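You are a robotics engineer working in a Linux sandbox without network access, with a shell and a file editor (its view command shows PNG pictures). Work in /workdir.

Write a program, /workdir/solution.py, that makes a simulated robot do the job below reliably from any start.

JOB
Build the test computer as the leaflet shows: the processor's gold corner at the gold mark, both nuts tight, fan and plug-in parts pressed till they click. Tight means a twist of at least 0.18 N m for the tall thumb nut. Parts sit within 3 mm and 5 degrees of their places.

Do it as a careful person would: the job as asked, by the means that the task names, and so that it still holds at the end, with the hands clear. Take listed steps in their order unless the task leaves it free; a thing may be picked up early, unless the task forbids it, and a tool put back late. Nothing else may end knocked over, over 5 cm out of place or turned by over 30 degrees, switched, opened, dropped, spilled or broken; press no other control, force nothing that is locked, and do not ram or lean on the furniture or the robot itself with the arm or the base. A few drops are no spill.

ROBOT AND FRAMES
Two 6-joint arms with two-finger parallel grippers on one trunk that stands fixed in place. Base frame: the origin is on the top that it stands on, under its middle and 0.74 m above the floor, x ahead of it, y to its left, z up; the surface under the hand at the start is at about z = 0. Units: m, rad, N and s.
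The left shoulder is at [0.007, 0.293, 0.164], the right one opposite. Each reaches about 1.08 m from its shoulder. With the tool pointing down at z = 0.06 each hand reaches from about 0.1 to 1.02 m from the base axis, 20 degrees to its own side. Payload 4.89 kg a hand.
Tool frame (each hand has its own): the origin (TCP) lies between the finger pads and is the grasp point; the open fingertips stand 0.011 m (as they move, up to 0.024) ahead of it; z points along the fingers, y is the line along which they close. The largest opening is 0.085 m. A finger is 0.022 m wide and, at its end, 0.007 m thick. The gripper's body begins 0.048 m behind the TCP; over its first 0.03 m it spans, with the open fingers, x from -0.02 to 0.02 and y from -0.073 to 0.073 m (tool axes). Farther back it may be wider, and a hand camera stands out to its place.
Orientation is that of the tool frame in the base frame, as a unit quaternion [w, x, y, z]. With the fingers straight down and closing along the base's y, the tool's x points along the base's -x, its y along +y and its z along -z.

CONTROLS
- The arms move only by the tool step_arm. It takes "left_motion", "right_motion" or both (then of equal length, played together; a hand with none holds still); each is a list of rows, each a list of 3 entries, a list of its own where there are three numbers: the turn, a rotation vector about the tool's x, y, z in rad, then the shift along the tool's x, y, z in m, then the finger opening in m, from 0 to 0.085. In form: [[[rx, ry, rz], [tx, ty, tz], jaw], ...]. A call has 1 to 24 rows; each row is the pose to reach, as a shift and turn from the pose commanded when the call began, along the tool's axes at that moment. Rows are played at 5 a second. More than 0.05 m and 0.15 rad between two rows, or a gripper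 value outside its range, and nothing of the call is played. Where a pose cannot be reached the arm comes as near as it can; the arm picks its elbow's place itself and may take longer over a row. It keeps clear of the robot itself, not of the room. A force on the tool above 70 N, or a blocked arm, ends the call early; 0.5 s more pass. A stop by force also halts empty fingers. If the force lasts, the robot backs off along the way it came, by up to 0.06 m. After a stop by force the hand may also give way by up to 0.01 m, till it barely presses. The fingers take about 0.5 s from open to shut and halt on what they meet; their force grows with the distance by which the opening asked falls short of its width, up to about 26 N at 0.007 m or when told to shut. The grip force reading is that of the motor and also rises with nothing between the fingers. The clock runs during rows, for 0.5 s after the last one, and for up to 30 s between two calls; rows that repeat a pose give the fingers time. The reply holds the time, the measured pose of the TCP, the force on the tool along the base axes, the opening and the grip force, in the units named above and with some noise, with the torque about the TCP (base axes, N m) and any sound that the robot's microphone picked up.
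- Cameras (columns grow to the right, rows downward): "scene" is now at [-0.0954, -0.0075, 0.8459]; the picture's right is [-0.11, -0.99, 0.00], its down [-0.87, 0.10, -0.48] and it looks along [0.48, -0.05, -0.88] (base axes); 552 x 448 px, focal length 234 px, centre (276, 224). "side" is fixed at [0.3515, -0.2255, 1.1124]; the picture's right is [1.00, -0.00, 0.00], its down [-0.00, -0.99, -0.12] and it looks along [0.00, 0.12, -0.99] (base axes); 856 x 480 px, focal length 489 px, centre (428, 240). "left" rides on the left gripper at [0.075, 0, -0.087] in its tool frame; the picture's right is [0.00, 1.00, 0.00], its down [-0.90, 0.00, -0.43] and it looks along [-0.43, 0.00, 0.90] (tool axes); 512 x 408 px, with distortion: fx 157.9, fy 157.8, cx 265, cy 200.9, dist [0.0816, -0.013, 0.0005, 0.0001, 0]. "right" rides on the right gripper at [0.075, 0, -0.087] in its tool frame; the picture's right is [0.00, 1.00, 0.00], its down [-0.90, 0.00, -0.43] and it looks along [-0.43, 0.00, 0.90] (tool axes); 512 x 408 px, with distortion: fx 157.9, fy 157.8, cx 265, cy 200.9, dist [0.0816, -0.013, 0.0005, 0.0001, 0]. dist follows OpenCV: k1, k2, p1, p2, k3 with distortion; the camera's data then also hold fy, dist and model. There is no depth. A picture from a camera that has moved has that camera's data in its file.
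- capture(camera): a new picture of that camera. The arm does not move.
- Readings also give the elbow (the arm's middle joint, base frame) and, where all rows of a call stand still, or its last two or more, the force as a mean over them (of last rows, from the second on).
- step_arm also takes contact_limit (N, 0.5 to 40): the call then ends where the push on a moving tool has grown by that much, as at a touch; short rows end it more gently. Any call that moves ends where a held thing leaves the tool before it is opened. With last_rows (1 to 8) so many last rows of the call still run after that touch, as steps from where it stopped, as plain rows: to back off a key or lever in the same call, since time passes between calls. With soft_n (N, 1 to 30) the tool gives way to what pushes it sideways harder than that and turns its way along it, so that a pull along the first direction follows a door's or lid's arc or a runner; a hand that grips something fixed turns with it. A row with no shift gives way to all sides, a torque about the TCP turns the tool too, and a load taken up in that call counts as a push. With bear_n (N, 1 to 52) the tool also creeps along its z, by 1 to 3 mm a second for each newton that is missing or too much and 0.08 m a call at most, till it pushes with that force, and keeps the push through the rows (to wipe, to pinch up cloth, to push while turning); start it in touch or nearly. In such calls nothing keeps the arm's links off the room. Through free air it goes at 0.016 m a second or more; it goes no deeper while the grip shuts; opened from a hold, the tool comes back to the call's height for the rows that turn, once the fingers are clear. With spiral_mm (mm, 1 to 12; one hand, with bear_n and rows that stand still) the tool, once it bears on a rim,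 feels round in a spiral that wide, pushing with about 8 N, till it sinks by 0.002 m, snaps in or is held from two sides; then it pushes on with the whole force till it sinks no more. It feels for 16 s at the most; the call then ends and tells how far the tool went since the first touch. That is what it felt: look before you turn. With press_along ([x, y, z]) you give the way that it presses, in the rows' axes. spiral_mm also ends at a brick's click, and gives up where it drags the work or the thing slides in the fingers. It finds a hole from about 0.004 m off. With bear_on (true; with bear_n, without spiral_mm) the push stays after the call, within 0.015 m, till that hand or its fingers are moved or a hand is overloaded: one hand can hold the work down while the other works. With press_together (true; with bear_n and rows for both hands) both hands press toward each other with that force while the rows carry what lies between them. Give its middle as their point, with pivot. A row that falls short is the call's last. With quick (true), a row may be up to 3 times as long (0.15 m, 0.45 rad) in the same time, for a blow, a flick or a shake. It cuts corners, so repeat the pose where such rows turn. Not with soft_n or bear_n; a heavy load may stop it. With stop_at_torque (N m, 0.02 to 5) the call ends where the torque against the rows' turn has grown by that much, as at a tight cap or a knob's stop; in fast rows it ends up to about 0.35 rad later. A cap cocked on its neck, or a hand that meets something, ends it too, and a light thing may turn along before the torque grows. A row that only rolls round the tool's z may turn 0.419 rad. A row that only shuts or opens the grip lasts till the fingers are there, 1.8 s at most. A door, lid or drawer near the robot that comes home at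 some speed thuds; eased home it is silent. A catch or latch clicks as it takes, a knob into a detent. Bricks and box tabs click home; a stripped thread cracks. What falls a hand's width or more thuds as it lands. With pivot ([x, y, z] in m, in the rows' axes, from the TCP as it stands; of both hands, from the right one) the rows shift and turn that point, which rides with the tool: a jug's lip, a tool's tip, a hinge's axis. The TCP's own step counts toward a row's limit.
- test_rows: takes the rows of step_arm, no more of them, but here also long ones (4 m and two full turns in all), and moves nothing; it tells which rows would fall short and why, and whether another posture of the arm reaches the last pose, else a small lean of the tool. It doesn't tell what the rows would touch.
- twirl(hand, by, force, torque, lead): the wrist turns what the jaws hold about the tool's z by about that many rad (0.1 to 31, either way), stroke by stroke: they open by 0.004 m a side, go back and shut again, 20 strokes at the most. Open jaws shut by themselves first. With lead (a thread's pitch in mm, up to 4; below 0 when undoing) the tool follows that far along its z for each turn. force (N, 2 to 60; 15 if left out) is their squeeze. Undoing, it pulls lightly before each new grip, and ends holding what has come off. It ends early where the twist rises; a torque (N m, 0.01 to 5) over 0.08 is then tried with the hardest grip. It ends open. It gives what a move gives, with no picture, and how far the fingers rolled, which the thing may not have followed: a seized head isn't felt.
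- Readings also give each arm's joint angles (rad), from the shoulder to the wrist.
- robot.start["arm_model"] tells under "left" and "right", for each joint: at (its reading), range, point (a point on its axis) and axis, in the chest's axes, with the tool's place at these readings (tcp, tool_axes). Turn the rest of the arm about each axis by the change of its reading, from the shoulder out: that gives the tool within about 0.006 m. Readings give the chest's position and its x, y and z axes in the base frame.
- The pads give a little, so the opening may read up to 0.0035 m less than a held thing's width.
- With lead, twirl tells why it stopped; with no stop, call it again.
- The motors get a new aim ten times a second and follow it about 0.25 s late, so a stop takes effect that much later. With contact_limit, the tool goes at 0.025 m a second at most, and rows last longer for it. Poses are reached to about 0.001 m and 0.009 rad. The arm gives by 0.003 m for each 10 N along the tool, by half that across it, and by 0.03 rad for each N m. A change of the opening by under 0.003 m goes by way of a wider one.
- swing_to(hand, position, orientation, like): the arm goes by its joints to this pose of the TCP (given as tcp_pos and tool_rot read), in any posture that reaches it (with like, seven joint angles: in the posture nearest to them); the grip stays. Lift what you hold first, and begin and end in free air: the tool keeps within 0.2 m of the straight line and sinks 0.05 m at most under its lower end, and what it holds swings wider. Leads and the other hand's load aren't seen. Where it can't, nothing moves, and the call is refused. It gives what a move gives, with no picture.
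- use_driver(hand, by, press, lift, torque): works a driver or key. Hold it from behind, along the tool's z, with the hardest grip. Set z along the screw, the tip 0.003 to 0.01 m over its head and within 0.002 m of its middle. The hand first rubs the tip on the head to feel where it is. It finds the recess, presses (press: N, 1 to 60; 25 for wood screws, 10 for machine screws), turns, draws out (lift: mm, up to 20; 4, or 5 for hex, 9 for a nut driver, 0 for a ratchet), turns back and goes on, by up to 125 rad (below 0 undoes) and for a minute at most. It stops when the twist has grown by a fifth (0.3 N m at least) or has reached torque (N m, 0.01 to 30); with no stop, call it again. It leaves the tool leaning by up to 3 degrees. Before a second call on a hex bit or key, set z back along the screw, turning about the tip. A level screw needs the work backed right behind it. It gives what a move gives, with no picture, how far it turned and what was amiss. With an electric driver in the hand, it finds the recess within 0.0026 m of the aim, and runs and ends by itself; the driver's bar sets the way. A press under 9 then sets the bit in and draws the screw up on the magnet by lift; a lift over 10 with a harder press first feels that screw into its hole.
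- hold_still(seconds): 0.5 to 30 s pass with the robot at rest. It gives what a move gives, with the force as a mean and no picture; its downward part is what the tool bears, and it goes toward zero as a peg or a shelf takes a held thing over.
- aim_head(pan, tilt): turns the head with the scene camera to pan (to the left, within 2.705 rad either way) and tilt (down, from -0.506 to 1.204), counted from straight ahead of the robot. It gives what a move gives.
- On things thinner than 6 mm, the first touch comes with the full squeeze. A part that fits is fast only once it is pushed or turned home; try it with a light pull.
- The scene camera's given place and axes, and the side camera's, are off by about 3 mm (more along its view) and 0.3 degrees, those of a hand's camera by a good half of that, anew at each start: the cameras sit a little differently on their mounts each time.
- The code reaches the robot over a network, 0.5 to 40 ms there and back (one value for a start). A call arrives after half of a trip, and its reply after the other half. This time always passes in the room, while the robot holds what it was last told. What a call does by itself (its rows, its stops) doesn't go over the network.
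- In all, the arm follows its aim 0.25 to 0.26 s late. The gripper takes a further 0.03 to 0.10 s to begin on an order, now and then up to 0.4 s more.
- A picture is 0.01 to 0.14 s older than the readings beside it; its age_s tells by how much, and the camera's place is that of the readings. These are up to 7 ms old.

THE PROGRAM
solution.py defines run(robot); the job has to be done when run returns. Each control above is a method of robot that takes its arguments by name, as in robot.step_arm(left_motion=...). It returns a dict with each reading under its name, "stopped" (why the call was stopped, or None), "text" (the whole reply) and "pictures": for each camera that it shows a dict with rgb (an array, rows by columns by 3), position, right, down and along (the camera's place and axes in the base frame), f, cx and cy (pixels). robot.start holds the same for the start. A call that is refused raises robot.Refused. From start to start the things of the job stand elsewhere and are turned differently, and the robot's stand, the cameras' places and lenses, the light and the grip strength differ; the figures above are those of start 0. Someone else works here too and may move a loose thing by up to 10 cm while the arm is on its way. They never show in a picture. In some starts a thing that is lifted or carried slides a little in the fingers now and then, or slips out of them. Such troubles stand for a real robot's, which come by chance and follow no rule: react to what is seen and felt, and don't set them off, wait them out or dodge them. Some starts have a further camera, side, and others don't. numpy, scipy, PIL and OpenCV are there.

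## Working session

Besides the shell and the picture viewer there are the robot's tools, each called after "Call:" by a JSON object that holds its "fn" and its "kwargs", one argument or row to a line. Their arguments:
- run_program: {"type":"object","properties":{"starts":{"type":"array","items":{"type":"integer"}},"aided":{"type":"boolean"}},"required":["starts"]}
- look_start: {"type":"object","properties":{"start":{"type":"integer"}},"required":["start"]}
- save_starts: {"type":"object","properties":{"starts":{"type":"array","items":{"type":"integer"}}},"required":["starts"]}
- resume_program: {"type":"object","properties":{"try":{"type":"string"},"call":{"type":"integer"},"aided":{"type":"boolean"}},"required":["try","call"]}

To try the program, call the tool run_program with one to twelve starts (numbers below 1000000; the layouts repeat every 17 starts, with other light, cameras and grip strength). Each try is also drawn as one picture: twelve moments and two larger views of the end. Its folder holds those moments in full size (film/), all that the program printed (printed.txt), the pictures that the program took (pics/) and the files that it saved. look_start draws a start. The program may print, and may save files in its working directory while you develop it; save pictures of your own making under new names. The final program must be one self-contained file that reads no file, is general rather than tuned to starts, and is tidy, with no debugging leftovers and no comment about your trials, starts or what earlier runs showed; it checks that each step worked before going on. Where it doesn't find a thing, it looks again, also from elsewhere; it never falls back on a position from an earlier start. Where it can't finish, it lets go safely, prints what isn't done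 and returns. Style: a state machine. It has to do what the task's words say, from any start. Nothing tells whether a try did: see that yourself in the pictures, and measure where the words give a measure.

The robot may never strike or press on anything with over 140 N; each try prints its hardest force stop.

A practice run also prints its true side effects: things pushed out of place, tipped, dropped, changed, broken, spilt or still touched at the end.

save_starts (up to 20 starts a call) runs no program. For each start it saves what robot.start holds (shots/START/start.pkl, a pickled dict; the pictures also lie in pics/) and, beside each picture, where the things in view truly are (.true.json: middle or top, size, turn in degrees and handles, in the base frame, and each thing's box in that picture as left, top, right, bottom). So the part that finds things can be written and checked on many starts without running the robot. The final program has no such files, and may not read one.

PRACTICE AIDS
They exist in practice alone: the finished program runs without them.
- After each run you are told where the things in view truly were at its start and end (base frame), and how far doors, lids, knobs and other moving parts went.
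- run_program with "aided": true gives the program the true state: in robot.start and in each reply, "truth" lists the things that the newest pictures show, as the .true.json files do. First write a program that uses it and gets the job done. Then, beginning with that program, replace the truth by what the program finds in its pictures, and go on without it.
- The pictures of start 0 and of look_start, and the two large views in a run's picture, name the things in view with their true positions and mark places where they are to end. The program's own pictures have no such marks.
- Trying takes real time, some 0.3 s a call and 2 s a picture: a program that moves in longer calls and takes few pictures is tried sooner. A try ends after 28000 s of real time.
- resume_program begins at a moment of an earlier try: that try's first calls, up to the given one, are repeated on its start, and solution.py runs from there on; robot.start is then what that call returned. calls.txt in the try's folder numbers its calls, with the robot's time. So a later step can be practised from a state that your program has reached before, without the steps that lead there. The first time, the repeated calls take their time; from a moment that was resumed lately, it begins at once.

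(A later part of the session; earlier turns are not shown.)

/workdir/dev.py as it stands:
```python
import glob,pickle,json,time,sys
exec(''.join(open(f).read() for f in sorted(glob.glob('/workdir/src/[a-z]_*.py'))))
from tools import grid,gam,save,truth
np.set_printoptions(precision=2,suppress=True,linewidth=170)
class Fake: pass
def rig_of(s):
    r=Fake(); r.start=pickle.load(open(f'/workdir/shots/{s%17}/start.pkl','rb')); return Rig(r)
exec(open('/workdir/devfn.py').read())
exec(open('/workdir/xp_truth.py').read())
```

```bash
cd /workdir && cat src/g_hand.py src/h_plan.py
```

```text
# ----------------------------------------------------------------------------
# The robot
# ----------------------------------------------------------------------------

class Arm:
    """The kinematics of one arm."""

    def __init__(self, model, chest):
        self.moving = [k for k, axis in enumerate(model["axis"]) if any(axis)]
        self.rest = np.array(model["at"])[self.moving]
        self.limits = np.array(model["range"])[self.moving]
        self.points = carry(chest, 1000 * np.array(model["point"])[self.moving])
        self.axes = unit(np.array(model["axis"])[self.moving] @ chest[:3, :3].T)
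        tool_axes = Rotation.from_matrix(np.array(model["tool_axes"]).T).as_matrix()
        self.tool = chest @ frame(tool_axes, 1000 * np.array(model["tcp"]))

        foot, shoulder, elbow, wrist, middle, flange = self.points
        across, along = unit(shoulder - foot), self.tool[:3, 2]
        hinge = flange - 100 * along
        # Foot, shoulder, upper arm, elbow, forearm and three wrist housings, each with the last joint that moves it.
        links = [(0, foot - 164 * Z, foot + 70 * Z, 62, across), (0, foot, shoulder + 65 * across, 58, Z),
                 (1, shoulder, elbow + 131 * across, 48, across), (2, elbow - 35 * across, elbow + 195 * across, 55, elbow - wrist),
                 (2, elbow, wrist, 40, across), (3, wrist - 55 * across, middle, 40, self.axes[4]),
                 (3, middle + 0.55 * (middle - hinge), hinge, 40, across), (4, hinge - 55 * along, flange, 40, self.axes[4])]
        self.link_joints = [link[0] for link in links]
        self.link_boxes = total(beam(start, end, half, half, y_hint=hint) for _, start, end, half, hint in links)

    def motions(self, joints):
        """How the part of the arm beyond each joint has moved from the rest pose."""
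        poses = [SAME]
        for angle, point, axis in zip(joints - self.rest, self.points, self.axes):
            rot = cv2.Rodrigues(angle * axis)[0]
            poses.append(poses[-1] @ frame(rot, point - rot @ point))
        return np.array(poses[1:])

    def forward(self, joints):
        return self.motions(joints)[-1] @ self.tool

    def links(self, joints):
        return self.link_boxes.at(self.motions(joints)[self.link_joints])

    def solve(self, goal, joints=None):
        """The joints for a pose, near the given ones or in the elbow-up posture; None if it is out of easy reach."""
        afresh = joints is None
        if afresh:
            x, y, _ = goal[:3, 3] - 240 * goal[:3, 2] - self.points[0]
            if np.hypot(x, y) < 150:
                return None
            joints = np.array([self.axes[0, 2] * np.arctan2(y, x) - np.arcsin(134 / np.hypot(x, y)), 0.2, 1.9, 2.1, 1.57, 0])
            joints[5] = (self.axes[5] @ self.tool[:3, 2]) * np.radians(untwist(inverse(self.forward(joints)) @ goal)[5])
        for _ in range(30):
            motions = self.motions(joints)
            tool = motions[-1] @ self.tool
            error = np.r_[(goal[:3, 3] - tool[:3, 3]) / 300, cv2.Rodrigues(goal[:3, :3] @ tool[:3, :3].T)[0].ravel()]
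            if norm(error) < 1e-3:
                if afresh:
                    joints[5] = (joints[5] + np.pi) % (2 * np.pi) - np.pi
                inside = (joints > self.limits[:, 0] + 0.08).all() and (joints < self.limits[:, 1] - 0.08).all()
                return joints if inside and joints[2] > 0.4 and 0.4 < joints[4] < np.pi - 0.4 else None
            axes = np.einsum("nij,nj->ni", motions[:, :3, :3], self.axes)
            points = np.einsum("nij,nj->ni", motions[:, :3, :3], self.points) + motions[:, :3, 3]
            slopes = np.c_[np.cross(axes, tool[:3, 3] - points) / 300, axes].T
            step = np.linalg.solve(slopes.T @ slopes + 1e-4 * np.eye(len(joints)), slopes.T @ error)
            joints = joints + step * min(1, 0.5 / abs(step).max())
        return None

    def swing(self, start, end):
        """Rows, as joints, that turn all joints evenly from start to end."""
        probes = [self.forward(start + (end - start) * share) for share in np.linspace(0, 1, 7)]
        distance, angle = np.max([apart(one, two) for one, two in zip(probes, probes[1:])], 0)
        count = int(np.ceil(6 * max(distance / 46, angle / 8.2, 0.1)))
        return [start + (end - start) * k / count for k in range(1, count + 1)]


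class Hand:
    """One arm with its gripper and camera."""

    def __init__(self, rig, side, start):
        self.rig, self.side = rig, side
        self.sign = 1 if side == "left" else -1
        chest = frame(np.array(start["chest axes"]).T, 1000 * np.array(start["chest position"]))
        self.arm = Arm(start["arm_model"][side], chest)
        self.read(start)
        self.aim, self.jaw = self.tool, min(self.opening, WIDE)
        self.mount = MOUNT
        self.white = None     # how the kitting board's grey looks to its camera
        self.camera_biases = []
        self.part = None      # what it holds,
        self.carried = None   # that part's pose in the tool's frame,
        self.grip = None      # and the grip that it took
        self.home = shift(300, 360 * self.sign, 280) @ DOWN
        self.home_body = self.arm.links(self.arm.solve(self.home)) + hand_boxes(WIDE).at(self.home)

    def read(self, reply):
        w, x, y, z = reply[self.side + "_tool_rot"]
        self.tool = frame(Rotation.from_quat([x, y, z, w]).as_matrix(), 1000 * np.array(reply[self.side + "_tcp_pos"]))
        self.opening = 1000 * reply[self.side + "_opening"]
        self.force = np.array(reply.get(self.side + "_mean force", reply[self.side + "_force"]))
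        self.torque = np.array(reply[self.side + "_torque"])
        self.joints = np.array(reply[self.side + "_joint angles"])[self.arm.moving]

    @property
    def other(self):
        return self.rig.right if self is self.rig.left else self.rig.left

    @property
    def holding(self):
        return self.part is not None and self.opening > 0.5 * self.grip.width

    @property
    def load(self):
        """The pose of the part that it holds."""
        return self.tool @ self.carried

    def gripper(self, opening=None):
        """The gripper and its load, in the tool's frame."""
        boxes = hand_boxes(round(min(WIDE, self.opening if opening is None else opening), 1))
        return boxes + self.part.design.shape.boxes.at(self.carried) if self.part else boxes

    def body(self):
        return self.arm.links(self.joints) + self.gripper().at(self.tool)

    def rows(self, poses):
        steps = [untwist(inverse(self.aim) @ pose) for pose in poses]
        return [[np.radians(step[3:]).tolist(), (step[:3] / 1000).tolist(), self.jaw / 1000] for step in steps]

    def play(self, poses, **options):
        """Pass through the poses, one a row. Returns why the arm stopped, or None."""
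        for first in range(0, len(poses), 24):
            some = poses[first:first + 24]
            reply = self.rig.call("step_arm", **{self.side + "_motion": self.rows(some)}, **options)
            self.aim = some[-1]
            if reply["stopped"]:
                self.aim = self.tool
                return reply["stopped"]
        return None

    def move(self, goal, step=45.0, wait=0, **options):
        """Go straight to a pose."""
        return self.play(straight(self.aim, goal, step) + [goal] * wait, **options)

    def settle(self, goal):
        """Go to a nearby pose exactly: the joints stick a little, so creep up and make good what is missing."""
        self.move(goal, step=2.0, wait=1)
        for _ in range(3):
            error = difference(goal, self.tool)
            if norm(error[:3]) < 0.3 and norm(error[3:]) < 0.3:
                break
            self.move(nudged(self.aim, 0.7 * error), wait=1)

    def lift(self, height, step=10.0, **options):
        return self.move(raised(self.aim, height), step, **options)

    def advance(self, distance, step=10.0, **options):
        return self.move(self.aim @ shift(0, 0, distance), step, **options)

    def roll(self, angle, **options):
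        """Turn about the tool's z by so many radians."""
        count = int(np.ceil(abs(angle) / 0.41))
        return self.play([self.aim @ turn(Z, np.degrees(angle * k / count)) for k in range(1, count + 1)], **options)

    def set_jaw(self, opening):
        self.jaw = float(np.clip(opening, 0, WIDE))
        self.play([self.aim] * 2)

    def take(self, part, grip, pose):
        """Note that the fingers have shut on a part at a pose; they draw it to their middle."""
        slip = untwist(inverse(self.tool) @ pose @ grip.pose) * (1, 0, 1, 0, 1, 0)
        self.part, self.grip, self.carried = part, grip, twist(slip) @ inverse(grip.pose)

    def present_grip(self):
        return Grip(inverse(self.carried), self.grip.width, self.grip.core, 0)

    def let_go(self, opening, distance=45):
        self.set_jaw(opening)
        self.part = None
        self.advance(-distance)

    def look(self):
        picture = self.rig.robot.capture(camera=self.side)["pictures"][self.side]
        # The picture's own pose is the steadier reading, but has a constant offset from the tool's.
        stated = picture_pose(picture) @ inverse(MOUNT)
        self.camera_biases.append(difference(self.tool, stated))
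        tool = nudged(stated, np.median(self.camera_biases, 0))
        return View(picture, self, tool, self.other.arm.links(self.other.joints) + self.arm.links(self.joints)[:4])


def picture_pose(picture):
    axes = np.column_stack([picture["right"], picture["down"], picture["along"]])
    return frame(Rotation.from_matrix(axes).as_matrix(), 1000 * np.asarray(picture["position"]))


def straight(start, goal, step=45.0):
    """Rows along the straight line from start to goal."""
    six = difference(goal, start)
    count = int(max(1, np.ceil(norm(six[:3]) / step - 1e-6), np.ceil(norm(six[3:]) / 8.2)))
    return [nudged(start, six * k / count) for k in range(1, count + 1)]


class Rig:
    """The robot with its two hands."""

    def __init__(self, robot):
        self.robot = robot
        self.left, self.right = self.hands = [Hand(self, side, robot.start) for side in ("left", "right")]
        self.heard = []

    def call(self, control, **arguments):
        reply = getattr(self.robot, control)(**arguments)
        for hand in self.hands:
            hand.read(reply)
        if reply.get("heard"):
            self.heard.append(str(reply["heard"]))
        return reply

    def has_heard(self, sound):
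        return any(sound in sounds for sounds in self.heard)


# ----------------------------------------------------------------------------
# What stands where, and the ways round it
# ----------------------------------------------------------------------------

MAINBOARD, KIT, LEAFLET = mainboard_shape(), kit_shape(), leaflet_shape()
LOOSE_LAYER = block((-200, 900), (-900, 900), (0, 50))


class Trouble(Exception):
    """A step has not worked."""


class Bench:
    """What is known about the things on the bench."""

    def __init__(self):
        self.kit = self.board = self.leaflet = None
        self.parts = parts_list()

    def fixed(self):
        boxes = MAST
        if self.kit is not None:
            boxes += (BENCH + KIT.boxes).at(self.kit) + MAINBOARD.boxes.at(self.board)
        if self.leaflet is not None:
            boxes += (LEAFLET.boxes.at(LEAN) + block((70, 195), around(0, 420), (0, 120))).at(self.leaflet)
        return boxes

    def things(self, *without):
        """All that is known to stand about."""
        return self.fixed() + total(part.boxes for part in self.parts if part.pose is not None and part not in without)

    def move_board(self, board):
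        for part in self.parts:
            if part.fitted:
                part.pose = board @ inverse(self.board) @ part.pose
        self.board = board

    def seats(self, part):
        return [self.board @ part.seat @ spin for spin in part.design.turns]


def clearance(hand, joints, gripper, obstacles):
    """How near the arm, with the gripper's boxes, comes to the obstacles or to its own foot."""
    links = hand.arm.links(joints)
    gripper = gripper.at(hand.arm.forward(joints))
    return min((links[2:] + gripper).gap(obstacles), (links[6:] + gripper).gap(links[:3]) - 10)


def route(hand, goal, things, opening=None):
    """Rows that take the hand up, across and down to a pose without touching anything, or None."""
    arm = hand.arm
    first, last = arm.solve(hand.aim, hand.joints), arm.solve(goal)
    if last is None:
        return None
    first = hand.joints if first is None else first
    gripper = hand.gripper() + (Boxes() if opening is None else hand.gripper(opening))
    near = things + hand.other.body()
    least = min(8.0, clearance(hand, first, gripper, near) - 1, clearance(hand, last, gripper, near) - 1)
    short = norm(goal[:3, 3] - hand.aim[:3, 3]) < 160
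    for height in (0, 110, 150, 200, 260, 330):
        top, over = (raised(pose, max(0, height - pose[2, 3])) for pose in (hand.aim, goal))
        up, down = arm.solve(top, first), arm.solve(over, last)
        if up is None or down is None:
            continue
        across = arm.swing(up, down)
        far, margin = (near, least) if short and height == 0 else (near + LOOSE_LAYER, 14.0)
        if (all(clearance(hand, joints, gripper, far) > margin for joints in across[::-1])
                and all(clearance(hand, joints, gripper, near) > least for joints in arm.swing(first, up) + arm.swing(down, last))):
            rise = straight(hand.aim, top, 35) + [top] if top[2, 3] > hand.aim[2, 3] + 1 else []
            sink = [over] + straight(over, goal, 35) if over[2, 3] > goal[2, 3] + 1 else []
            return rise + [arm.forward(joints) for joints in across[:-1]] + [over] + sink
    return None


def overhead(point, yaw, forward=0.0, sideways=0.0):
    """The tool pointing down, with its camera above the given point, or that far behind or beside it."""
    return shift(*point) @ turn(Z, yaw) @ shift(75 - forward, sideways, 0) @ DOWN


def viewpoints(hand, bench, point, top):
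    """Two nearby poses from which the hand's camera sees a point well, from left and right."""
    things, gripper = bench.things() + hand.other.home_body, hand.gripper(WIDE)
    screens = things[things.distances(np.array([point]))[0] > 12]
    best, best_cost = None, np.inf
    for yaw, lift, forward, offset in itertools.product(range(0, 360, 30), (45, 70, 100), (25, -15), (0, -45, 45)):
        cost = 0.5 * lift + 0.3 * abs(offset) + 0.15 * abs(forward - 25)
        poses = [overhead((*point[:2], top + lift), yaw, forward, offset + side) for side in (-60, 60)]
        cost += 0.06 * apart(poses[0], hand.aim)[1]
        if cost > best_cost or any(screens.crossed(np.array([point]), (pose @ hand.mount)[:3, 3]).any() for pose in poses):
            continue
        if all(gripper.at(pose).gap(things) > 14 for pose in poses):
            joints = [hand.arm.solve(pose) for pose in poses]
            if all(one is not None and clearance(hand, one, gripper, things) > 14 for one in joints):
                if abs(joints[0][5] - joints[1][5]) < 1.5:
                    best, best_cost = poses, cost
    return best and sorted(best, key=lambda pose: apart(pose, hand.aim)[0])


def watchpoints(hand, bench, point, drop):
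    """Poses from which a hand's camera sees from the side how the other hand lowers a part at a point; the best first."""
    holder, things = hand.other, bench.things()
    body = holder.body()
    near = things + total(body.at(shift(0, 0, rise)) for rise in (-drop, 0, 30))
    screens = things + (knuckles(holder.opening) + PALM + CAMERA_BODY).at(holder.tool)
    own = unit((point - (holder.tool @ holder.mount)[:3, 3]) * (1, 1, 0))
    options = []
    for bearing, dip, distance, roll in itertools.product(range(0, 360, 15), (30, 45), (150, 185, 220), (0, 90, 180, 270)):
        camera = shift(*point) @ turn(Z, bearing) @ turn(Y, 90 + dip) @ shift(0, 0, -distance) @ turn(Z, roll) @ turn(X, -8)
        pose = camera @ inverse(MOUNT)
        cost = (distance / 40 + dip / 30 + 4 * abs(abs(turn(Z, bearing)[:3, 0] @ own) - 0.3) + 1.5 * hand.sign * np.sin(np.radians(bearing))
                + 0.006 * apart(pose, hand.aim)[1])
        options.append((cost, camera[:3, 3], pose))
    for _, eye, pose in sorted(options, key=lambda option: option[0]):
        if not screens.crossed(np.array([point]), eye).any() and hand_boxes(WIDE).at(pose).gap(near + LOOSE_LAYER) > 14:
            joints = hand.arm.solve(pose)
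            if joints is not None and clearance(hand, joints, hand_boxes(WIDE), near) > 20:
                yield pose


class Reach:
    """A grip that a hand can take, or leave, on a part at a pose."""

    def __init__(self, hand, grip, pose, opening, cost):
        self.hand, self.grip, self.opening, self.cost = hand, grip, opening, cost
        self.pose, self.tool = pose, pose @ grip.pose


def swept(opening, width):
    """The room that the gripper needs to come in, shut and go."""
    return hand_boxes(opening) + hand_boxes(opening).at(shift(0, 0, -22)) + hand_boxes(width)[:4]


def fits_part(design, grip, opening):
    body = design.shape.boxes.at(inverse(grip.pose))
    rest = body[design.shape.boxes.distances(np.array([grip.core]))[0] > 0]
    return swept(opening, round(grip.width + 1.5, 1)).gap(rest) > 0.2 and hand_boxes(grip.width)[4:].gap(body) > 1.5


def reach_for(hand, design, grip, pose, things, known):
    """The Reach for a grip, with the widest opening that there is room for; None if it can't be had."""
    tool = pose @ grip.pose
    slant = np.degrees(np.arccos(np.clip(-tool[2, 2], -1, 1)))
    if slant > 56:
        return None
    key = (id(grip), id(pose))
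    if key not in known:
        near = things.near(tool[:3, 3], 220)
        options = []
        for spare in (16, 10, 6):
            opening = min(WIDE, grip.width + spare)
            room = swept(opening, grip.width).at(tool).gap(near, far=5.0)
            if room > 0.3 and fits_part(design, grip, opening):
                options.append((4 / (room + 0.7) + 12 / (opening - grip.width), opening))
        known[key] = min(options, default=None)
    if known[key] is None:
        return None
    cost, opening = known[key]
    joints = hand.arm.solve(tool)
    if joints is None or hand.arm.solve(raised(tool @ shift(0, 0, -30), 50), joints) is None:
        return None
    links = hand.arm.links(joints)
    front = links[6:] + hand_boxes(opening).at(tool)
    if min(links[2:].gap(things), front.gap(links[:3]) - 10, (links + front).gap(hand.other.home_body) - 15) < 10:
        return None
    cost += 0.05 * slant + 0.004 * abs(tool[1, 3] - 250 * hand.sign) + 0.1 * abs(joints[5])
    return Reach(hand, grip, pose, opening, cost)


def reaches(hands, design, grips, poses, things, wanted):
    """The cheapest ways to hold a part at one of the poses."""
    found, known = [], {}
    for grip in grips:
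        if len(found) >= wanted and grip.cost > sorted(way.grip.cost + way.cost for way in found)[wanted - 1] - 1.5:
            break
        ways = (reach_for(hand, design, grip, pose, things, known) for hand in hands for pose in poses)
        found += [way for way in ways if way]
    return sorted(found, key=lambda way: way.grip.cost + way.cost)


def plan_direct(hands, bench, part, grips):
    """The best pair of a Reach at the part and a Reach at its seat with one and the same grip, or None."""
    things, seats, known = bench.things(part), bench.seats(part), {}
    best, best_cost = None, np.inf
    for grip in grips:
        if grip.cost + 3 > best_cost:
            break
        if (seats[0] @ grip.pose)[2, 2] > -0.55:
            continue
        for hand in hands:
            pick = reach_for(hand, part.design, grip, part.pose, things, known)
            for seat in seats if pick and grip.cost + pick.cost + 1.5 < best_cost else []:
                put = reach_for(hand, part.design, grip, seat, things, known)
                if put and grip.cost + pick.cost + put.cost < best_cost:
                    best, best_cost = (pick, put), grip.cost + pick.cost + put.cost
    return best, best_cost


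def clear_spot(hand, bench):
    """A pose of the tool at which it can leave its load, in a way that it may rest, with nothing else near."""
    design, things = hand.part.design, bench.things()
    floor, places = Floor(things), carry(bench.kit, grid_of((20, 200 * hand.sign), 240, 300))[::7]
    reach = max(design.size) / 2 + 25
    heights = np.array([floor.under(places[:, 0] + x, places[:, 1] + y) for x in spread(-reach, reach, 8) for y in spread(-reach, reach, 8)])
    level = (np.ptp(heights, axis=0) < 1) & (heights[0] < 10)
    places = sorted(places[level] + heights[0, level, None] * Z, key=lambda place: norm(place - hand.home[:3, 3]))
    rests = [turn(Z, yaw) @ rest @ spin for rest in design.rests for spin in design.turns for yaw in range(0, 360, 45)]
    for rest in sorted(rests, key=lambda rest: (rest @ inverse(hand.carried))[2, 2])[:16]:
        low = design.shape.boxes.at(rest).bounds()[0][:, 2].min()
        for place in places[:200:10]:
            tool = shift(*place - carry(rest, design.middle) * (1, 1, 0) - low * Z) @ rest @ inverse(hand.carried)
            joints = hand.arm.solve(tool)
            if joints is not None and clearance(hand, joints, hand.gripper().at(shift(0, 0, -15)), things + hand.other.home_body) > 8:
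                return tool
    raise Trouble("there is no clear spot for it")


def hands_clear(design, giver, taker, opening):
    """How much room the two grippers leave each other when both are on a part."""
    held = swept(min(WIDE, giver.width + 8), giver.width).at(giver.pose)
    return held.gap(swept(opening, taker.width).at(taker.pose), far=6.0)


def meeting(bench, giver, give, taker, take):
    """A pose in free air at which both hands can hold the part."""
    things = bench.things() + LOOSE_LAYER
    one, two = give.pose[:3, 2], take.pose[:3, 2]
    across = unit(one - two)
    down = unit(one + two) if norm(one + two) > 0.3 else give.pose[:3, 0]
    local = axes_from(-down, -giver.sign * across)
    centre = (give.pose[:3, 3] + take.pose[:3, 3]) / 2
    best, best_cost = None, np.inf
    for x, z, pitch, yaw in itertools.product((330, 400), (200, 260), (0, -25, 25, 180), (0, -25, 25)):
        pose = shift(x, 0, z) @ turn(Z, yaw) @ turn(Y, pitch) @ inverse(frame(local, centre))
        joints = [hand.arm.solve(pose @ grip.pose) for hand, grip in ((giver, give), (taker, take))]
        if joints[0] is None or joints[1] is None:
            continue
        if any(hand.arm.solve(pose @ grip.pose @ shift(0, 0, -70), one) is None
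               for hand, grip, one in zip((giver, taker), (give, take), joints)):
            continue
        cost = sum(abs(one[4] - np.pi / 2) + 0.3 * abs(one[3] - 2.1) for one in joints) + 0.002 * z
        if cost < best_cost and min(clearance(giver, joints[0], hand_boxes(WIDE), things + taker.arm.links(joints[1])),
                                    clearance(taker, joints[1], hand_boxes(WIDE), things + giver.arm.links(joints[0]))) > 15:
            best, best_cost = pose, cost
    return best


def plan_handover(picks, bench, part):
    """A Reach at the part, a Reach at its seat for the other hand, and a pose to pass it on; or None."""
    design, things = part.design, bench.things(part)
    upright = [grip for grip in design.grips if grip.pose[2, 2] < -0.99]
    hands = {pick.hand.other for pick in picks}
    puts = reaches(hands, design, upright, bench.seats(part), things, 150)
    pairs = sorted(((pick.grip.cost + pick.cost + put.grip.cost + put.cost, pick, put) for pick in picks for put in puts
                    if put.hand is not pick.hand and pick.grip.pose[:3, 2] @ put.grip.pose[:3, 2] < 0.4), key=lambda pair: pair[0])
    usable, rooms = [], {}
    for cost, pick, put in pairs:
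        if usable and cost > min(usable, key=lambda pair: pair[0])[0] + 1:
            break
        key = (id(pick.grip), id(put.grip))
        if key not in rooms:
            rooms[key] = hands_clear(design, pick.grip, put.grip, min(WIDE, put.grip.width + 10))
        if rooms[key] > 1.5:
            usable.append((cost + 8 / rooms[key], pick, put))
    for cost, pick, put in sorted(usable, key=lambda pair: pair[0])[:12]:
        pose = meeting(bench, pick.hand, pick.grip, put.hand, put.grip)
        if pose is not None:
            return (pick, put, pose), cost
    return None, np.inf
```

```bash
cd /workdir && cat src/i_cell.py xp_log.py
```

```text
# ----------------------------------------------------------------------------
# Moving and looking
# ----------------------------------------------------------------------------

FLAT = np.array([1, 1, 0.01, 0.01, 0.01, 0.3])


class Cell:
    """The robot at its bench: it goes about safely and keeps its knowledge of the bench up to date."""

    def __init__(self, robot):
        self.rig, self.bench = Rig(robot), Bench()
        self.hands = self.rig.hands

    def follow(self, hand, rows, opening=None):
        if opening is not None:
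            hand.jaw = opening
        if hand.play(rows) or max(apart(hand.tool, rows[-1])) > 7:
            hand.aim = hand.tool
            raise Trouble(f"the {hand.side} hand was stopped on its way")

    def go(self, hand, goal, opening=None):
        rows = route(hand, goal, self.bench.things(), opening)
        if rows is None:
            raise Trouble(f"no free way for the {hand.side} hand")
        self.follow(hand, rows, opening)

    def park(self, hand):
        if max(apart(hand.aim, hand.home)) > 5:
            self.go(hand, hand.home)

    def look_from(self, hand, poses):
        self.park(hand.other)
        views = []
        for pose in poses:
            rows = route(hand, pose, self.bench.things(), WIDE)
            if rows:
                self.follow(hand, rows, WIDE)
                views.append(hand.look())
        return views

    def free(self, hand, pose):
        joints = hand.arm.solve(pose)
        return joints is not None and clearance(hand, joints, hand.gripper(WIDE), self.bench.things() + hand.other.home_body) > 15

    def nearer_hands(self, point):
        return sorted(self.hands, key=lambda hand: -hand.sign * point[1])

    # The bench as a whole

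    def find_mainboard(self):
        """Find the mainboard and the leaflet from high up. Returns the views."""
        poses = [shift(x, y, 0) @ turn(Z, yaw) for x in range(150, 500, 8) for y in range(-240, 241, 8) for yaw in range(-24, 25, 6)]
        for x, y, z in ((300, 190, 300), (380, 190, 340), (300, 300, 380)):
            for hand in sorted(self.hands, key=lambda hand: -abs(hand.aim[1, 3])):
                above = raised(hand.aim, max(0, z - hand.aim[2, 3]))
                self.follow(hand, straight(hand.aim, above) + straight(above, shift(x, y * hand.sign, z) @ DOWN))
            views = [hand.look() for hand in self.hands]
            for view in views:
                view.hand.white = view.grey()
            merit, board = best_of(MAINBOARD, poses, views)
            if merit > 0.5:
                self.bench.kit = self.bench.board = fit(MAINBOARD, board, views, 5 * FLAT, (5, 3, 2, 1.5))[0]
                self.find_leaflet(views)
                return views
        raise Trouble("the mainboard is not to be seen")

    def find_leaflet(self, views):
        poses = [self.bench.kit @ shift(x, y, 0) @ turn(Z, yaw) @ LEAN
                 for x in range(170, 350, 6) for y in range(-180, 181, 6) for yaw in range(-12, 13, 3)]
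        _, pose = best_of(LEAFLET, poses, views)
        self.bench.leaflet = fit(LEAFLET, pose, views, 5 * FLAT, (5, 3, 2), pivot=pose @ inverse(LEAN))[0] @ inverse(LEAN)

    def overview_poses(self, hand, ahead=(110, -50)):
        """A zigzag over the hand's half of the bench, from the middle outward."""
        poses = []
        for k, y in enumerate(range(50, 500, 100)):
            options = (overhead(carry(self.bench.kit, (ahead[(k + (hand.sign < 0)) % 2] + extra, y * hand.sign, 170)), yaw * hand.sign)
                       for yaw in (-90, 0) for extra in (0, 40, 80, -40, 120))
            poses += itertools.islice((pose for pose in options if self.free(hand, pose)), 1)
        return poses

    def board_poses(self, hand):
        """Views of the mainboard from three sides."""
        return [overhead(carry(self.bench.board, (x, y * hand.sign, 105)), yaw * hand.sign, 15)
                for x, y, yaw in ((0, -45, 80), (-20, 0, 0), (0, 45, -90))]

    def calibrate(self, close_views, other_views):
        """Find at once where the mainboard lies and how the cameras sit on the hands. Returns how well that agrees."""
        own = [fit(MAINBOARD, self.bench.board, [view], (3, 3, 3, 0.3, 0.3, 0.7), (6, 4, 2, 1.5))[0] for view in close_views]
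        board = nudged(self.bench.board, np.mean([difference(pose, self.bench.board) for pose in own], 0) * (1, 1, 0, 0, 0, 1))

        def mount_at(numbers, hand):
            return hand.mount @ twist(numbers[6:12] if hand.sign > 0 else numbers[12:])

        def local_pose(numbers, view, _):
            return inverse(view.tool @ mount_at(numbers, view.hand)) @ board @ twist(numbers[:6])

        sightings = [(view, MAINBOARD) for view in close_views + other_views]
        slack = np.r_[0.8 * FLAT, [2, 2, 2.5, 0.2, 0.2, 0.2] * 2]
        numbers, agreement = max((adjust(sightings, local_pose, slack, (6, 4, 3, 2, 1.5)) for _ in range(2)), key=lambda pair: pair[1])
        self.bench.kit = self.bench.board = board @ twist(numbers[:6])
        for hand in self.hands:
            hand.mount = mount_at(numbers, hand)
        return agreement

    def guesses(self, part, views, places, wariness):
        """Where the part may lie, the likeliest first."""
        feet = total(rod(hand.arm.points[0] * (1, 1, 0), hand.arm.points[0], 85) for hand in self.hands)
        others = total(other.boxes for other in self.bench.parts if other is not part and other.pose is not None)
        found, taken = [], list(part.decoys)
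        for merit, pose in search(part.design, views, self.bench.things(part) + feet, places, wariness):
            middle = carry(pose, part.design.middle)
            if merit > 0.3 and others.distances(middle[None]).min(initial=9) > 3 and all(norm(middle - one) > 12 for one in taken):
                found.append(pose)
                taken.append(middle)
        return found

    def take_stock(self, views, thorough):
        """Find all parts that are still to be fitted: in their holders, or lying about."""
        bench = self.bench
        waiting = sorted((part for part in bench.parts if not part.fitted), key=lambda part: -part.design.size.prod())
        for part in waiting:
            part.pose = None if part.holder is None else bench.kit @ part.holder
            if thorough and part.pose is not None and likeness(part.design.shape, part.pose[None], views, 1.2)[0] < 0.3:
                part.pose = None
        for part in waiting:
            if part.pose is None:
                places = carry(bench.kit, grid_of((0, 0), 290, 550))
                if not thorough:
                    covered = MAINBOARD.boxes[:1].at(bench.board) + total(one.boxes for one in waiting if one.pose is not None
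                                                                           and one.holder is None)
                    places = places[Floor(covered).under(places[:, 0], places[:, 1]) == 0]
                part.pose = next(iter(self.guesses(part, views, places, 0.05 if thorough else 0.25)), None)

    def look_over_bench(self, ahead):
        return [view for hand in self.hands for view in self.look_from(hand, self.overview_poses(hand, ahead))]

    def look_round(self, point):
        """Views of what lies within a hand's breadth of a point."""
        hand = self.nearer_hands(point)[0]
        poses = []
        for x, y in ((-55, -55), (55, -55), (55, 55), (-55, 55)):
            options = (overhead((point[0] + share * x, point[1] + share * y, height), yaw * hand.sign)
                       for share in (1, 0.3) for height in (130, 180) for yaw in (0, -90, 90, 180))
            poses += itertools.islice((pose for pose in options if self.free(hand, pose)), 1)
        return self.look_from(hand, poses)

    # One part

    def close_views(self, part):
        for hand in self.nearer_hands(part.middle):
            poses = viewpoints(hand, self.bench, part.middle, part.top)
            if poses:
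                return self.look_from(hand, poses)
        return []

    def measure(self, part, pose, views):
        """The likeness and the exact pose of a part that lies about at the given pose."""
        shape = part.design.shape
        screens = self.bench.things(part).near(carry(pose, shape.middle), 120)
        pose, _ = fit(shape, pose, views, (2, 2, 2, 4, 4, 4), (3, 2, 1.5, 1.2), screens)
        return likeness(shape, pose[None], views)[0], pose

    def recognise(self, part, views):
        """Measure a part in close views of the place where it is thought to be. Tells whether it is there."""
        shape = part.design.shape
        rivals = [part.pose, climb(shape, [part.pose[None]], views, (2, 2, 2, 4, 4, 4))[0][1]]
        if part.holder is None or max(apart(part.pose, self.bench.kit @ part.holder)) > 6:
            rivals += self.guesses(part, views, grid_of(part.middle, 20, 20), 0.03)[:2]
        if part.design is PROCESSOR:
            rivals = [pose @ turn(Z, angle) for pose in rivals for angle in (0, 90, 180, 270)]
        merit, pose = max((self.measure(part, pose, views) for pose in rivals), key=lambda pair: pair[0])
        if merit > 0.6:
            part.pose = pose
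        return merit > 0.6

    def measure_neighbours(self, part, views):
        for other in self.bench.parts:
            if other is not part and other.pose is not None and other.holder is None and not other.fitted:
                if norm(other.middle - part.middle) < 70 + max(other.design.size) / 2:
                    merit, pose = self.measure(other, climb(other.design.shape, [other.pose[None]], views, (3, 3, 3, 6, 6, 6))[0][1], views)
                    if merit > 0.7:
                        other.pose = pose

    def measure_load(self, hand, views):
        """Find how the part sits in the fingers; the first view is the hand's own. Tells whether it is there."""
        design, tool = hand.part.design, views[0].tool
        pivot = tool @ shift(0, 0, tip_depth(hand.opening) - 4)
        spin = np.r_[0, 0, 0, 15 * design.rolls * abs(hand.carried[:3, 2])]
        known = tool @ hand.carried
        slid = climb(design.shape, [known[None]], views, (4, 0.2, 4, 0.5, 8, 0.5) + spin,
                     pivot=carry(inverse(known), pivot[:3, 3]), axes=tool[:3, :3])[0][1]
        screens = self.bench.things().near(pivot[:3, 3], 200)
        pose, agreement = max((fit(design.shape, pose, views, (1.5, 0.4, 1.5, 1, 3, 1) + spin, (4, 2, 1.5, 1.2), screens, pivot)
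                               for pose in (known, slid)), key=lambda pair: pair[1])
        hand.carried = inverse(tool) @ pose
        return agreement > 0.3

    def measure_board(self, views):
        """The mainboard has a little play on the kitting board."""
        screens = total(part.boxes for part in self.bench.parts if part.pose is not None)
        screens += total(hand.part.design.shape.boxes.at(hand.load) for hand in self.hands if hand.part)
        board, agreement = fit(MAINBOARD, self.bench.board, views, FLAT, (2.5, 1.5, 1.2), screens)
        if agreement > 0.5:
            self.bench.move_board(board)

    def watch(self, hand, drop):
        """Bring a hand to where it sees what the other one holds. Tells whether there is such a place."""
        for pose in itertools.islice(watchpoints(hand, self.bench, hand.other.load[:3, 3], drop), 6):
            rows = route(hand, pose, self.bench.things(), WIDE)
            if rows:
                self.follow(hand, rows, WIDE)
                return True
        return False


# ======== development logging (not part of the program) ========
import pickle,time,traceback,os
cv2.setNumThreads(1)
np.set_printoptions(precision=1,suppress=True,linewidth=200)
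LOG=[]; TAG=['start']; OUT=open('detail.txt','w',buffering=1); T0=time.time()
def say(*a): print(*a,file=OUT)
STD=('time_s','_tcp_pos','_tool_rot','_force','_torque','_opening','_joint','_elbow','joints allow','chest ','head pan','mean force')
_call=Rig.call
def call(self,control,**a):
    r=_call(self,control,**a); self.last=r
    h=self.left if ('left_motion' in a or a.get('hand')=='left') else self.right
    extra=[l[:110] for l in r['text'].split('\n') if l and not any(k in l.split(':')[0] for k in STD)]
    self.n=getattr(self,'n',0)+1; j=getattr(self,'job',None); off=''
    if j and h.part and j.put and TAG[0].split()[0] in('insert','push_home','screw','release'): off=difference(h.load,j.seat())
    if extra or TAG[0].split()[0] in('insert','push_home','screw','release','thumb','grasp','hand_over') or max(abs(h.force))>4:
        say('     #%d'%self.n,h.side[0],'t%.0f'%r['time_s'],h.tool[:3,3],off,'F',h.force,'T',h.torque.round(2).tolist(),'o%.1f'%h.opening,extra or '')
    return r
Rig.call=call
_View=View.__init__
def _vinit(self,picture,hand,tool,arms):
    _View(self,picture,hand,tool,arms); rig=hand.rig; rig.n=getattr(rig,'n',0)+1
    b=rig.job.bench
    LOG.append(dict(tag=TAG[0],n=rig.n,side=hand.side,picture={k:v for k,v in picture.items() if k!='truth'},tool=tool,hands={h.side:dict(tool=h.tool,opening=h.opening,joints=h.joints,mount=h.mount,part=h.part and h.part.name,carried=h.carried) for h in rig.hands},
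      truth=getattr(rig,'truth',None),bench=dict(kit=b.kit,board=b.board,leaflet=b.leaflet,poses=[p.pose for p in b.parts],fitted=[p.fitted for p in b.parts])))
View.__init__=_vinit
class Spy:
    def __init__(self,robot): self.r=robot
    def __getattr__(self,k): return getattr(self.r,k)
    def capture(self,**a):
        r=self.r.capture(**a); self.rig.truth=r.get('truth'); return r
def near_truth(rig,middle,r=15):
    T=[t for t in getattr(rig,'truth',None) or [] if norm(np.array(t['centre'])*1e3-middle)<r and 'kitting' not in t['name']]
    return [(t['name'][-6:],(middle-np.array(t['centre'])*1e3).round(1).tolist(),t['yaw'],t['tilt']) for t in sorted(T,key=lambda t:norm(np.array(t['centre'])*1e3-middle))[:1]]
def wrap(cls,name,after=None,before=None):
    f=getattr(cls,name)
    def g(self,*a,**k):
        s=before and before(self,*a,**k); r=f(self,*a,**k)
        if after: after(self,r,s,*a,**k)
        return r
    g.__name__=name; setattr(cls,name,g)
def desc(w):
    if w is None: return '-'
    g=w.grip; return '%s w%.0f o%.0f c%.1f+%.1f tip%s z%s y%s'%(w.hand.side[0],g.width,w.opening,g.cost,w.cost,carry(g.pose,[0,0,tip_depth(g.width)]).round(0),g.pose[:3,2].round(1),g.pose[:3,1].round(1))
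def enter(name):
    def before(self):
        TAG[0]=name+' '+(self.part.name if self.part else ''); say(TAG[0],'#%d t%.0f real%.0f'%(getattr(self.rig,'n',0),getattr(self.rig,'last',{'time_s':0})['time_s'],time.time()-T0))
    return before
for n_,f_ in list(vars(Job).items()):
    if callable(f_) and n_ not in('__init__','run','begin_afresh','check_hold','seat','height','look_with_both','ease') and f_.__code__.co_argcount==1: wrap(Job,n_,before=enter(n_))
wrap(Job,'plan',lambda s,r,_: say('   ',desc(s.pick),'->',desc(s.put),'' if s.meeting is None else 'PASS'))
wrap(Cell,'calibrate',lambda s,r,_,*a: say('    cal %.2f'%r,untwist(s.bench.board).round(2).tolist(),[untwist(inverse(MOUNT)@h.mount).round(2).tolist() for h in s.hands]))
wrap(Cell,'take_stock',lambda s,r,_,*a,**k: [say('    stock',p.name,None if p.pose is None else p.middle) for p in s.bench.parts if not p.fitted and (p.holder is None or k['thorough'])])
wrap(Cell,'measure',lambda s,r,_,p,T,V: say('    measure',p.name,'%.2f'%r[0],difference(r[1],T),['%.2f'%likeness(p.design.shape,r[1][None],[v])[0] for v in V],'tilt %.0f'%np.degrees(np.arccos(np.clip(r[1][2,2],-1,1))),near_truth(s.rig,carry(r[1],p.design.middle))))
def _load(s,r,old,h,V):
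    say('    load',r,difference(h.carried,old),['%.2f'%likeness(h.part.design.shape,(V[0].tool@h.carried)[None],[v])[0] for v in V],near_truth(s.rig,carry(V[0].tool@h.carried,h.part.design.middle)))
wrap(Cell,'measure_load',_load,lambda s,h,V:h.carried)
wrap(Cell,'measure_board',lambda s,r,old,V: say('    board',difference(s.bench.board,old).round(2)[[0,1,5]].tolist(),difference(s.bench.board,s.bench.kit).round(2)[[0,1,5]].tolist()),lambda s,V:s.bench.board)
_print=print
def print(*a,**k):
    if 'file' not in k: _print('!!',*a,file=OUT)
    _print(*a,**k)
def run(robot):
    spy=Spy(robot); job=Job(spy); spy.rig=job.rig; job.rig.job=job
    try: job.run()
    finally:
        pickle.dump(dict(log=LOG,start={k:v for k,v in robot.start.items() if k!='pictures'},mounts={h.side:h.mount for h in job.cell.hands},board=job.bench.board),open('log.pkl','wb'))
```

```bash
cd /workdir && cat src/k_job.py
```

```text
# ----------------------------------------------------------------------------
# The job
# ----------------------------------------------------------------------------

STIFFNESS = 3.3    # N for each mm that the arm gives along the tool
NUT_TORQUE = 0.25  # N m
PATIENCE = 10      # troubles with one part before the job is given up


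class Job:
    """The state machine: each state is a method that returns the next state."""

    def __init__(self, robot):
        self.cell = Cell(robot)
        self.rig, self.bench = self.cell.rig, self.cell.bench
        self.part = self.hand = None  # the part whose turn it is, and the hand that deals with it
        self.begin_afresh()

    def begin_afresh(self):
        self.troubles = self.misses = self.rounds = 0
        self.last_seen, self.guesses, self.views = None, [], []
        self.pick = self.put = self.meeting = None
        self.shunned = []
        self.watched = False

    def run(self):
        state = self.survey
        while state:
            try:
                state = state()
            except (Trouble, self.rig.robot.Refused) as trouble:
                print(f"{self.part.name if self.part else 'bench'}: {trouble}")
                self.troubles += 1
                if state == self.give_up:
                    break
                state = self.recover if self.troubles <= PATIENCE else self.give_up
        undone = [part.name for part in self.bench.parts if not part.fitted]
        print("Not done: " + ", ".join(undone) if undone else "The test computer is built.")

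    # Finding

    def survey(self):
        cell = self.cell
        first = cell.find_mainboard()
        close, wide = [], []
        for hand in cell.hands:
            close += cell.look_from(hand, cell.board_poses(hand))
            wide += cell.look_from(hand, cell.overview_poses(hand))
        if len(close) < 4 or cell.calibrate(close, first + wide) < 0.55:
            raise Trouble("the pictures of the mainboard do not agree")
        cell.take_stock(close + wide, thorough=False)
        return self.next_part

    def next_part(self):
        self.begin_afresh()
        self.part = next((part for part in self.bench.parts if not part.fitted), None)
        if self.part is None:
            return self.finish
        return self.find if self.part.pose is None else self.inspect

    def find(self):
        """Look for the part round where it was last, then over the whole bench."""
        part, cell = self.part, self.cell
        if not self.guesses and self.last_seen is not None:
            around_here, self.last_seen = self.last_seen, None
            self.guesses = cell.guesses(part, cell.look_round(around_here), grid_of(around_here, 130, 130), 0.05)[:2]
        if self.guesses:
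            part.pose = self.guesses.pop(0)
        else:
            self.rounds += 1
            cell.take_stock(cell.look_over_bench(((110, -50), (-50, 110), (200, -130))[self.rounds % 3]), thorough=True)
        if part.pose is None:
            raise Trouble("it is not to be seen")
        return self.inspect

    def inspect(self):
        part = self.part
        self.views = self.cell.close_views(part)
        if not (self.views and self.cell.recognise(part, self.views)):
            if not part.decoys:
                self.last_seen = part.middle
            part.decoys.append(part.middle)
            part.pose = None
            raise Trouble("it is not where it seemed to be")
        self.cell.measure_neighbours(part, self.views)
        part.decoys, self.guesses = [], []
        return self.plan

    # Taking

    def plan(self):
        part, hands = self.part, self.cell.hands
        grips = [grip for grip in part.design.grips
                 if all(max(apart(part.pose @ grip.pose, tool)) > 15 for tool in self.shunned)]
        direct, cost = plan_direct(hands, self.bench, part, grips)
        self.pick, self.put, self.meeting = *(direct or (None, None)), None
        if cost > 18:
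            picks = reaches(hands, part.design, grips, [part.pose], self.bench.things(part), 150)
            passed, passed_cost = plan_handover(picks, self.bench, part)
            if passed_cost + 3 < cost:
                self.pick, self.put, self.meeting = passed
            elif not direct and picks:
                self.pick = picks[0]
        if self.pick is None:
            self.shunned = []
            raise Trouble("there is no room to take it")
        self.hand = self.pick.hand
        return self.approach

    def approach(self):
        """Come near, and see whether the part is still there."""
        part, hand, cell = self.part, self.hand, self.cell
        cell.park(hand.other)
        self.shunned.append(self.pick.tool)
        cell.go(hand, self.pick.tool @ shift(0, 0, -45), self.pick.opening)
        view = hand.look()
        _, pose = cell.measure(part, part.pose, self.views + [view])
        if max(apart(pose, part.pose)) > 3 or likeness(part.design.shape, pose[None], [view])[0] < 0.35:
            hand.advance(-30)
            raise Trouble("it is no longer as it was")
        part.pose = pose
        return self.grasp

    def grasp(self):
        part, hand, grip = self.part, self.hand, self.pick.grip
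        goal = part.pose @ grip.pose
        hand.move(goal @ shift(0, 0, -30), 8)
        hand.settle(goal @ shift(0, 0, -26))
        if hand.advance(24, 8, contact_limit=6):
            hand.advance(-40)
            raise Trouble("the fingers met something")
        hand.settle(goal)
        hand.set_jaw(0)
        if abs(hand.opening - grip.width) > min(3.0, 0.7 * grip.width):
            hand.set_jaw(self.pick.opening)
            hand.advance(-45)
            raise Trouble("the fingers did not close on it as they should")
        pose, part.pose = part.pose, None
        hand.take(part, grip, pose)
        if hand.lift(30, contact_limit=15) and hand.holding:
            hand.let_go(self.pick.opening)
            part.pose = pose
            raise Trouble("it does not come free")
        self.check_hold()
        self.shunned.pop()
        if self.put is None:
            return self.set_down
        return self.carry_over if self.meeting is None else self.hand_over

    def check_hold(self):
        if not self.hand.holding:
            raise Trouble("it has slipped out of the fingers")

    def hand_over(self):
        giver, taker, grip, cell = self.hand, self.hand.other, self.put.grip, self.cell
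        cell.go(giver, self.meeting @ inverse(giver.carried))
        self.check_hold()
        opening = min(WIDE, grip.width + 10)
        cell.go(taker, giver.load @ grip.pose @ shift(0, 0, -60), opening)
        if not cell.measure_load(giver, [giver.look(), taker.look()]):
            raise Trouble("it is not seen in the fingers")
        if hands_clear(self.part.design, giver.present_grip(), grip, opening) < 0.5:
            raise Trouble("it has moved too far in the fingers to be passed on")
        goal = giver.load @ grip.pose
        taker.settle(goal @ shift(0, 0, -30))
        if taker.advance(28, 8, contact_limit=6):
            taker.advance(-50)
            raise Trouble("the other hand met something")
        taker.settle(goal)
        taker.set_jaw(0)
        if abs(taker.opening - grip.width) > min(3.0, 0.7 * grip.width):
            taker.let_go(opening)
            raise Trouble("the other hand did not get hold of it")
        taker.take(self.part, grip, giver.load)
        self.hand = taker
        giver.let_go(giver.opening + 8, 60)
        self.check_hold()
        return self.carry_over

    def regrip(self):
        """The part sits so in the fingers that it can't be fitted: pass it to the other hand, or put it down."""
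        hand = self.hand
        passed, _ = plan_handover([Reach(hand, hand.present_grip(), hand.load, hand.opening, 0)], self.bench, self.part)
        if passed is None:
            return self.set_down
        _, self.put, self.meeting = passed
        self.cell.park(hand.other)
        return self.hand_over

    def set_down(self):
        """Put the part on a clear spot, to take it anew."""
        hand = self.hand
        self.cell.park(hand.other)
        self.cell.go(hand, raised(clear_spot(hand, self.bench), 20))
        hand.lift(-32, 4, contact_limit=3)
        self.part.pose = hand.load
        hand.let_go(hand.opening + 10)
        return self.inspect

    # Fitting

    def seat(self):
        """The seat of the held part that needs the least turning."""
        return min(self.bench.seats(self.part), key=lambda seat: apart(seat, self.put.pose)[1])

    def height(self):
        """How far the held part is above its seat."""
        return self.hand.load[2, 3] - self.seat()[2, 3]

    def carry_over(self):
        hand, lead = self.hand, self.part.design.lead
        self.cell.park(hand.other)
        self.cell.go(hand, raised(self.seat() @ inverse(hand.carried), lead + 14))
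        self.check_hold()
        self.watched = self.cell.watch(hand.other, lead + 14)
        return self.aim

    def look_with_both(self):
        return [self.hand.look()] + ([self.hand.other.look()] if self.watched else [])

    def aim(self):
        hand, cell = self.hand, self.cell
        self.check_hold()
        views = self.look_with_both()
        if not cell.measure_load(hand, views):
            raise Trouble("it is not seen in the fingers")
        cell.measure_board(views)
        goal = self.seat() @ inverse(hand.carried)
        if hand.arm.solve(goal, hand.joints) is None or hand_boxes(round(hand.opening + 3)).at(goal).gap(self.bench.things()) < -1.5:
            return self.regrip
        return self.insert

    def insert(self):
        hand, design = self.hand, self.part.design
        goal = self.seat() @ inverse(hand.carried)
        hand.move(raised(goal, design.lead + 6), 6)
        hand.settle(raised(goal, design.lead + 2))
        hand.lift(-design.lead - 5, 2, contact_limit=4)
        self.check_hold()
        self.rig.heard.clear()
        for _ in range(12):
            if hand.force[2] > 6 or self.rig.has_heard("snap"):
                break
            hand.lift(-1, wait=1)
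        if self.height() > design.entered:
            self.misses += 1
            hand.lift(design.lead + 14 - self.height())
            if self.misses % 3 == 0:
                raise Trouble("it does not go in")
            return self.aim
        return {LAID: self.release, CLICKED: self.push_home, SCREWED: self.screw}[design.fastening]

    def push_home(self):
        hand = self.hand
        for _ in range(12):
            if self.rig.has_heard("snap") or hand.force[2] > 19:
                break
            hand.lift(-1, wait=1)
        return self.release

    def screw(self):
        """Run the nut down with long strokes of the wrist, then tighten it."""
        hand = self.hand
        self.ease()
        self.cell.park(hand.other)
        self.watched = False
        sense = hand.arm.axes[5] @ hand.arm.tool[:3, 2]
        for _ in range(5):
            hand.set_jaw(hand.grip.width + 9)
            hand.roll(-2.9 - sense * hand.joints[5])
            hand.set_jaw(0)
            self.check_hold()
            if hand.roll(5.8, stop_at_torque=0.12):
                break
            hand.lift(-0.92)
        for _ in range(3):
            reply = self.rig.call("twirl", hand=hand.side, by=12, force=15, torque=NUT_TORQUE, lead=1.0)
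            hand.aim, hand.jaw = hand.tool, min(WIDE, hand.opening)
            if reply["stopped"]:
                break
        self.tight = "torque asked for" in str(reply["stopped"])
        return self.release

    def ease(self):
        """Take the push off the part."""
        self.hand.lift(max(0.0, self.hand.force[2] - 1) / STIFFNESS, 1.5, wait=1)

    def release(self):
        hand = self.hand
        self.ease()
        self.part.pose = self.seat()
        hand.let_go(max(hand.opening, hand.opening + self.put.opening - hand.grip.width) if hand.jaw == 0 else hand.jaw)
        return self.check

    def check(self):
        """See whether the part sits at its place."""
        part, seat = self.part, self.seat()
        views = self.look_with_both()
        merit, pose = self.cell.measure(part, seat, views)
        if part.design.fastening == CLICKED and not self.rig.has_heard("snap"):
            part.pose = pose
            return self.thumb
        part.fitted = True
        return self.next_part

    def thumb(self):
        """Press the part home with the tips of the shut fingers."""
        part, hand = self.part, self.hand
        tip = carry(part.pose, (0, 0, part.design.size[2]))
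        goal = frame(hand.aim[:3, :3], tip) @ shift(0, 0, -tip_depth(0))
        hand.set_jaw(0)
        hand.move(raised(goal, 10), 8)
        hand.settle(raised(goal, 6))
        hand.lift(-16, 2, contact_limit=4)
        for _ in range(20):
            if self.rig.has_heard("snap") or hand.force[2] > 50:
                break
            hand.lift(-1.5, wait=1)
        hand.lift(50)
        hand.set_jaw(WIDE)
        self.look_with_both()
        part.pose, part.fitted = self.seat(), True
        return self.next_part

    # Ending, well or badly

    def recover(self):
        """Get back to a known state after a step that has not worked."""
        part = self.part
        if part is None:
            return self.survey
        holder = next((hand for hand in self.cell.hands if hand.part), None)
        if holder and holder.holding:
            self.hand = holder
            return self.regrip
        if holder:
            self.last_seen, holder.part = holder.load[:3, 3], None
            holder.lift(max(0, 120 - holder.aim[2, 3]))
        return self.find if part.pose is None else self.inspect

    def give_up(self):
        for self.hand in self.cell.hands:
            if self.hand.holding:
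                self.set_down()
        return self.finish()

    def finish(self):
        for hand in sorted(self.cell.hands, key=lambda hand: hand is self.hand):
            self.cell.park(hand)
        return None


def run(robot):
    Job(robot).run()
```

```bash
cd /workdir && cat xp3.py r5.py && ls runs/ | tail -30 && ls runs/009*
```

```text
def run(robot):
    job=Job(robot); job.rig.job=job; rig=job.rig; h=rig.left; arm=h.arm; R=[]
    h.move(raised(h.aim,60)); h.move(shift(365,20,300)@DOWN); h.move(shift(365,0,130)@DOWN,wait=2)
    q0=arm.solve(h.aim,h.joints); A=h.aim; F0=arm.forward(q0)
    def pose(dq): return nudged(A,difference(arm.forward(q0+np.radians(dq)),F0))
    def rec(tag,dq): R.append((tag,np.array(dq,float),h.tool.copy(),h.joints.copy(),rig.last['time_s']))
    def go(tag,seq,wait=0):
        h.play([pose(np.array(d,float)) for d in seq]+[pose(np.array(seq[-1],float))]*wait); rec(tag,seq[-1])
    u=np.array([.02,.02,.02,.05,.05,.05]); rec('start',0*u)
    for k in list(range(1,16))+list(range(14,-16,-1))+list(range(-14,1)): go('sweep',[k*u])
    for k in range(4): rig.call('hold_still',seconds=2); rec('hold',0*u)
    for amp in (5,10,20,50):
        for sgn in (1,-1):
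            go('out%d'%amp,[sgn*amp*u],1); go('step%d'%amp,[0*u],1)
            go('out%d'%amp,[sgn*amp*u],1); go('ramp%d'%amp,[sgn*amp*u*t for t in (.6,.35,.2,.1,.04,0)],1)
    for amp in (10,20):
        for sgn in (1,-1):
            for dec in (.6,.8):
                go('degauss%d %.1f'%(amp,dec),[sgn*amp*u*(-dec)**k for k in range(10) for _ in range(2)]+[0*u],1)
    pickle.dump(dict(R=R,q0=q0,A=A,start={k:v for k,v in robot.start.items() if k!='pictures'}),open('fine.pkl','wb'))
from dev import *
np.set_printoptions(precision=3)
d=pickle.load(open('runs/009_start0/fine.pkl','rb')); r=Fake(); r.start=d['start']; arm=Rig(r).left.arm; q0=d['q0']; A=d['A']; F0=arm.forward(q0)
J=np.array([difference(arm.forward(q0+np.radians(.01)*e),F0)/.01 for e in np.eye(6)]).T
print(np.degrees(q0)); print(J)
for tag,dq,T,q,t in d['R']:
    e=np.linalg.solve(J,difference(T,A))
    print('%-14s %5.0f'%(tag,dq[0]/.02),'err',e-dq,'read',np.degrees(q-q0)-dq,'mm',(J@(e-dq))[:3].round(2))
002_start0
003_start0
004_start0
005_start0
005_start1
005_start2
005_start3
005_start4
005_start5
006_start0
006_start10
006_start11
006_start13
006_start14
006_start15
006_start2
006_start5
006_start6
006_start7
007_start0
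007_start13
007_start5
007_start7
008_start0
009_start0
calls.txt
detail.txt
film
film.png
fine.pkl
pics
printed.txt
solution.py
```

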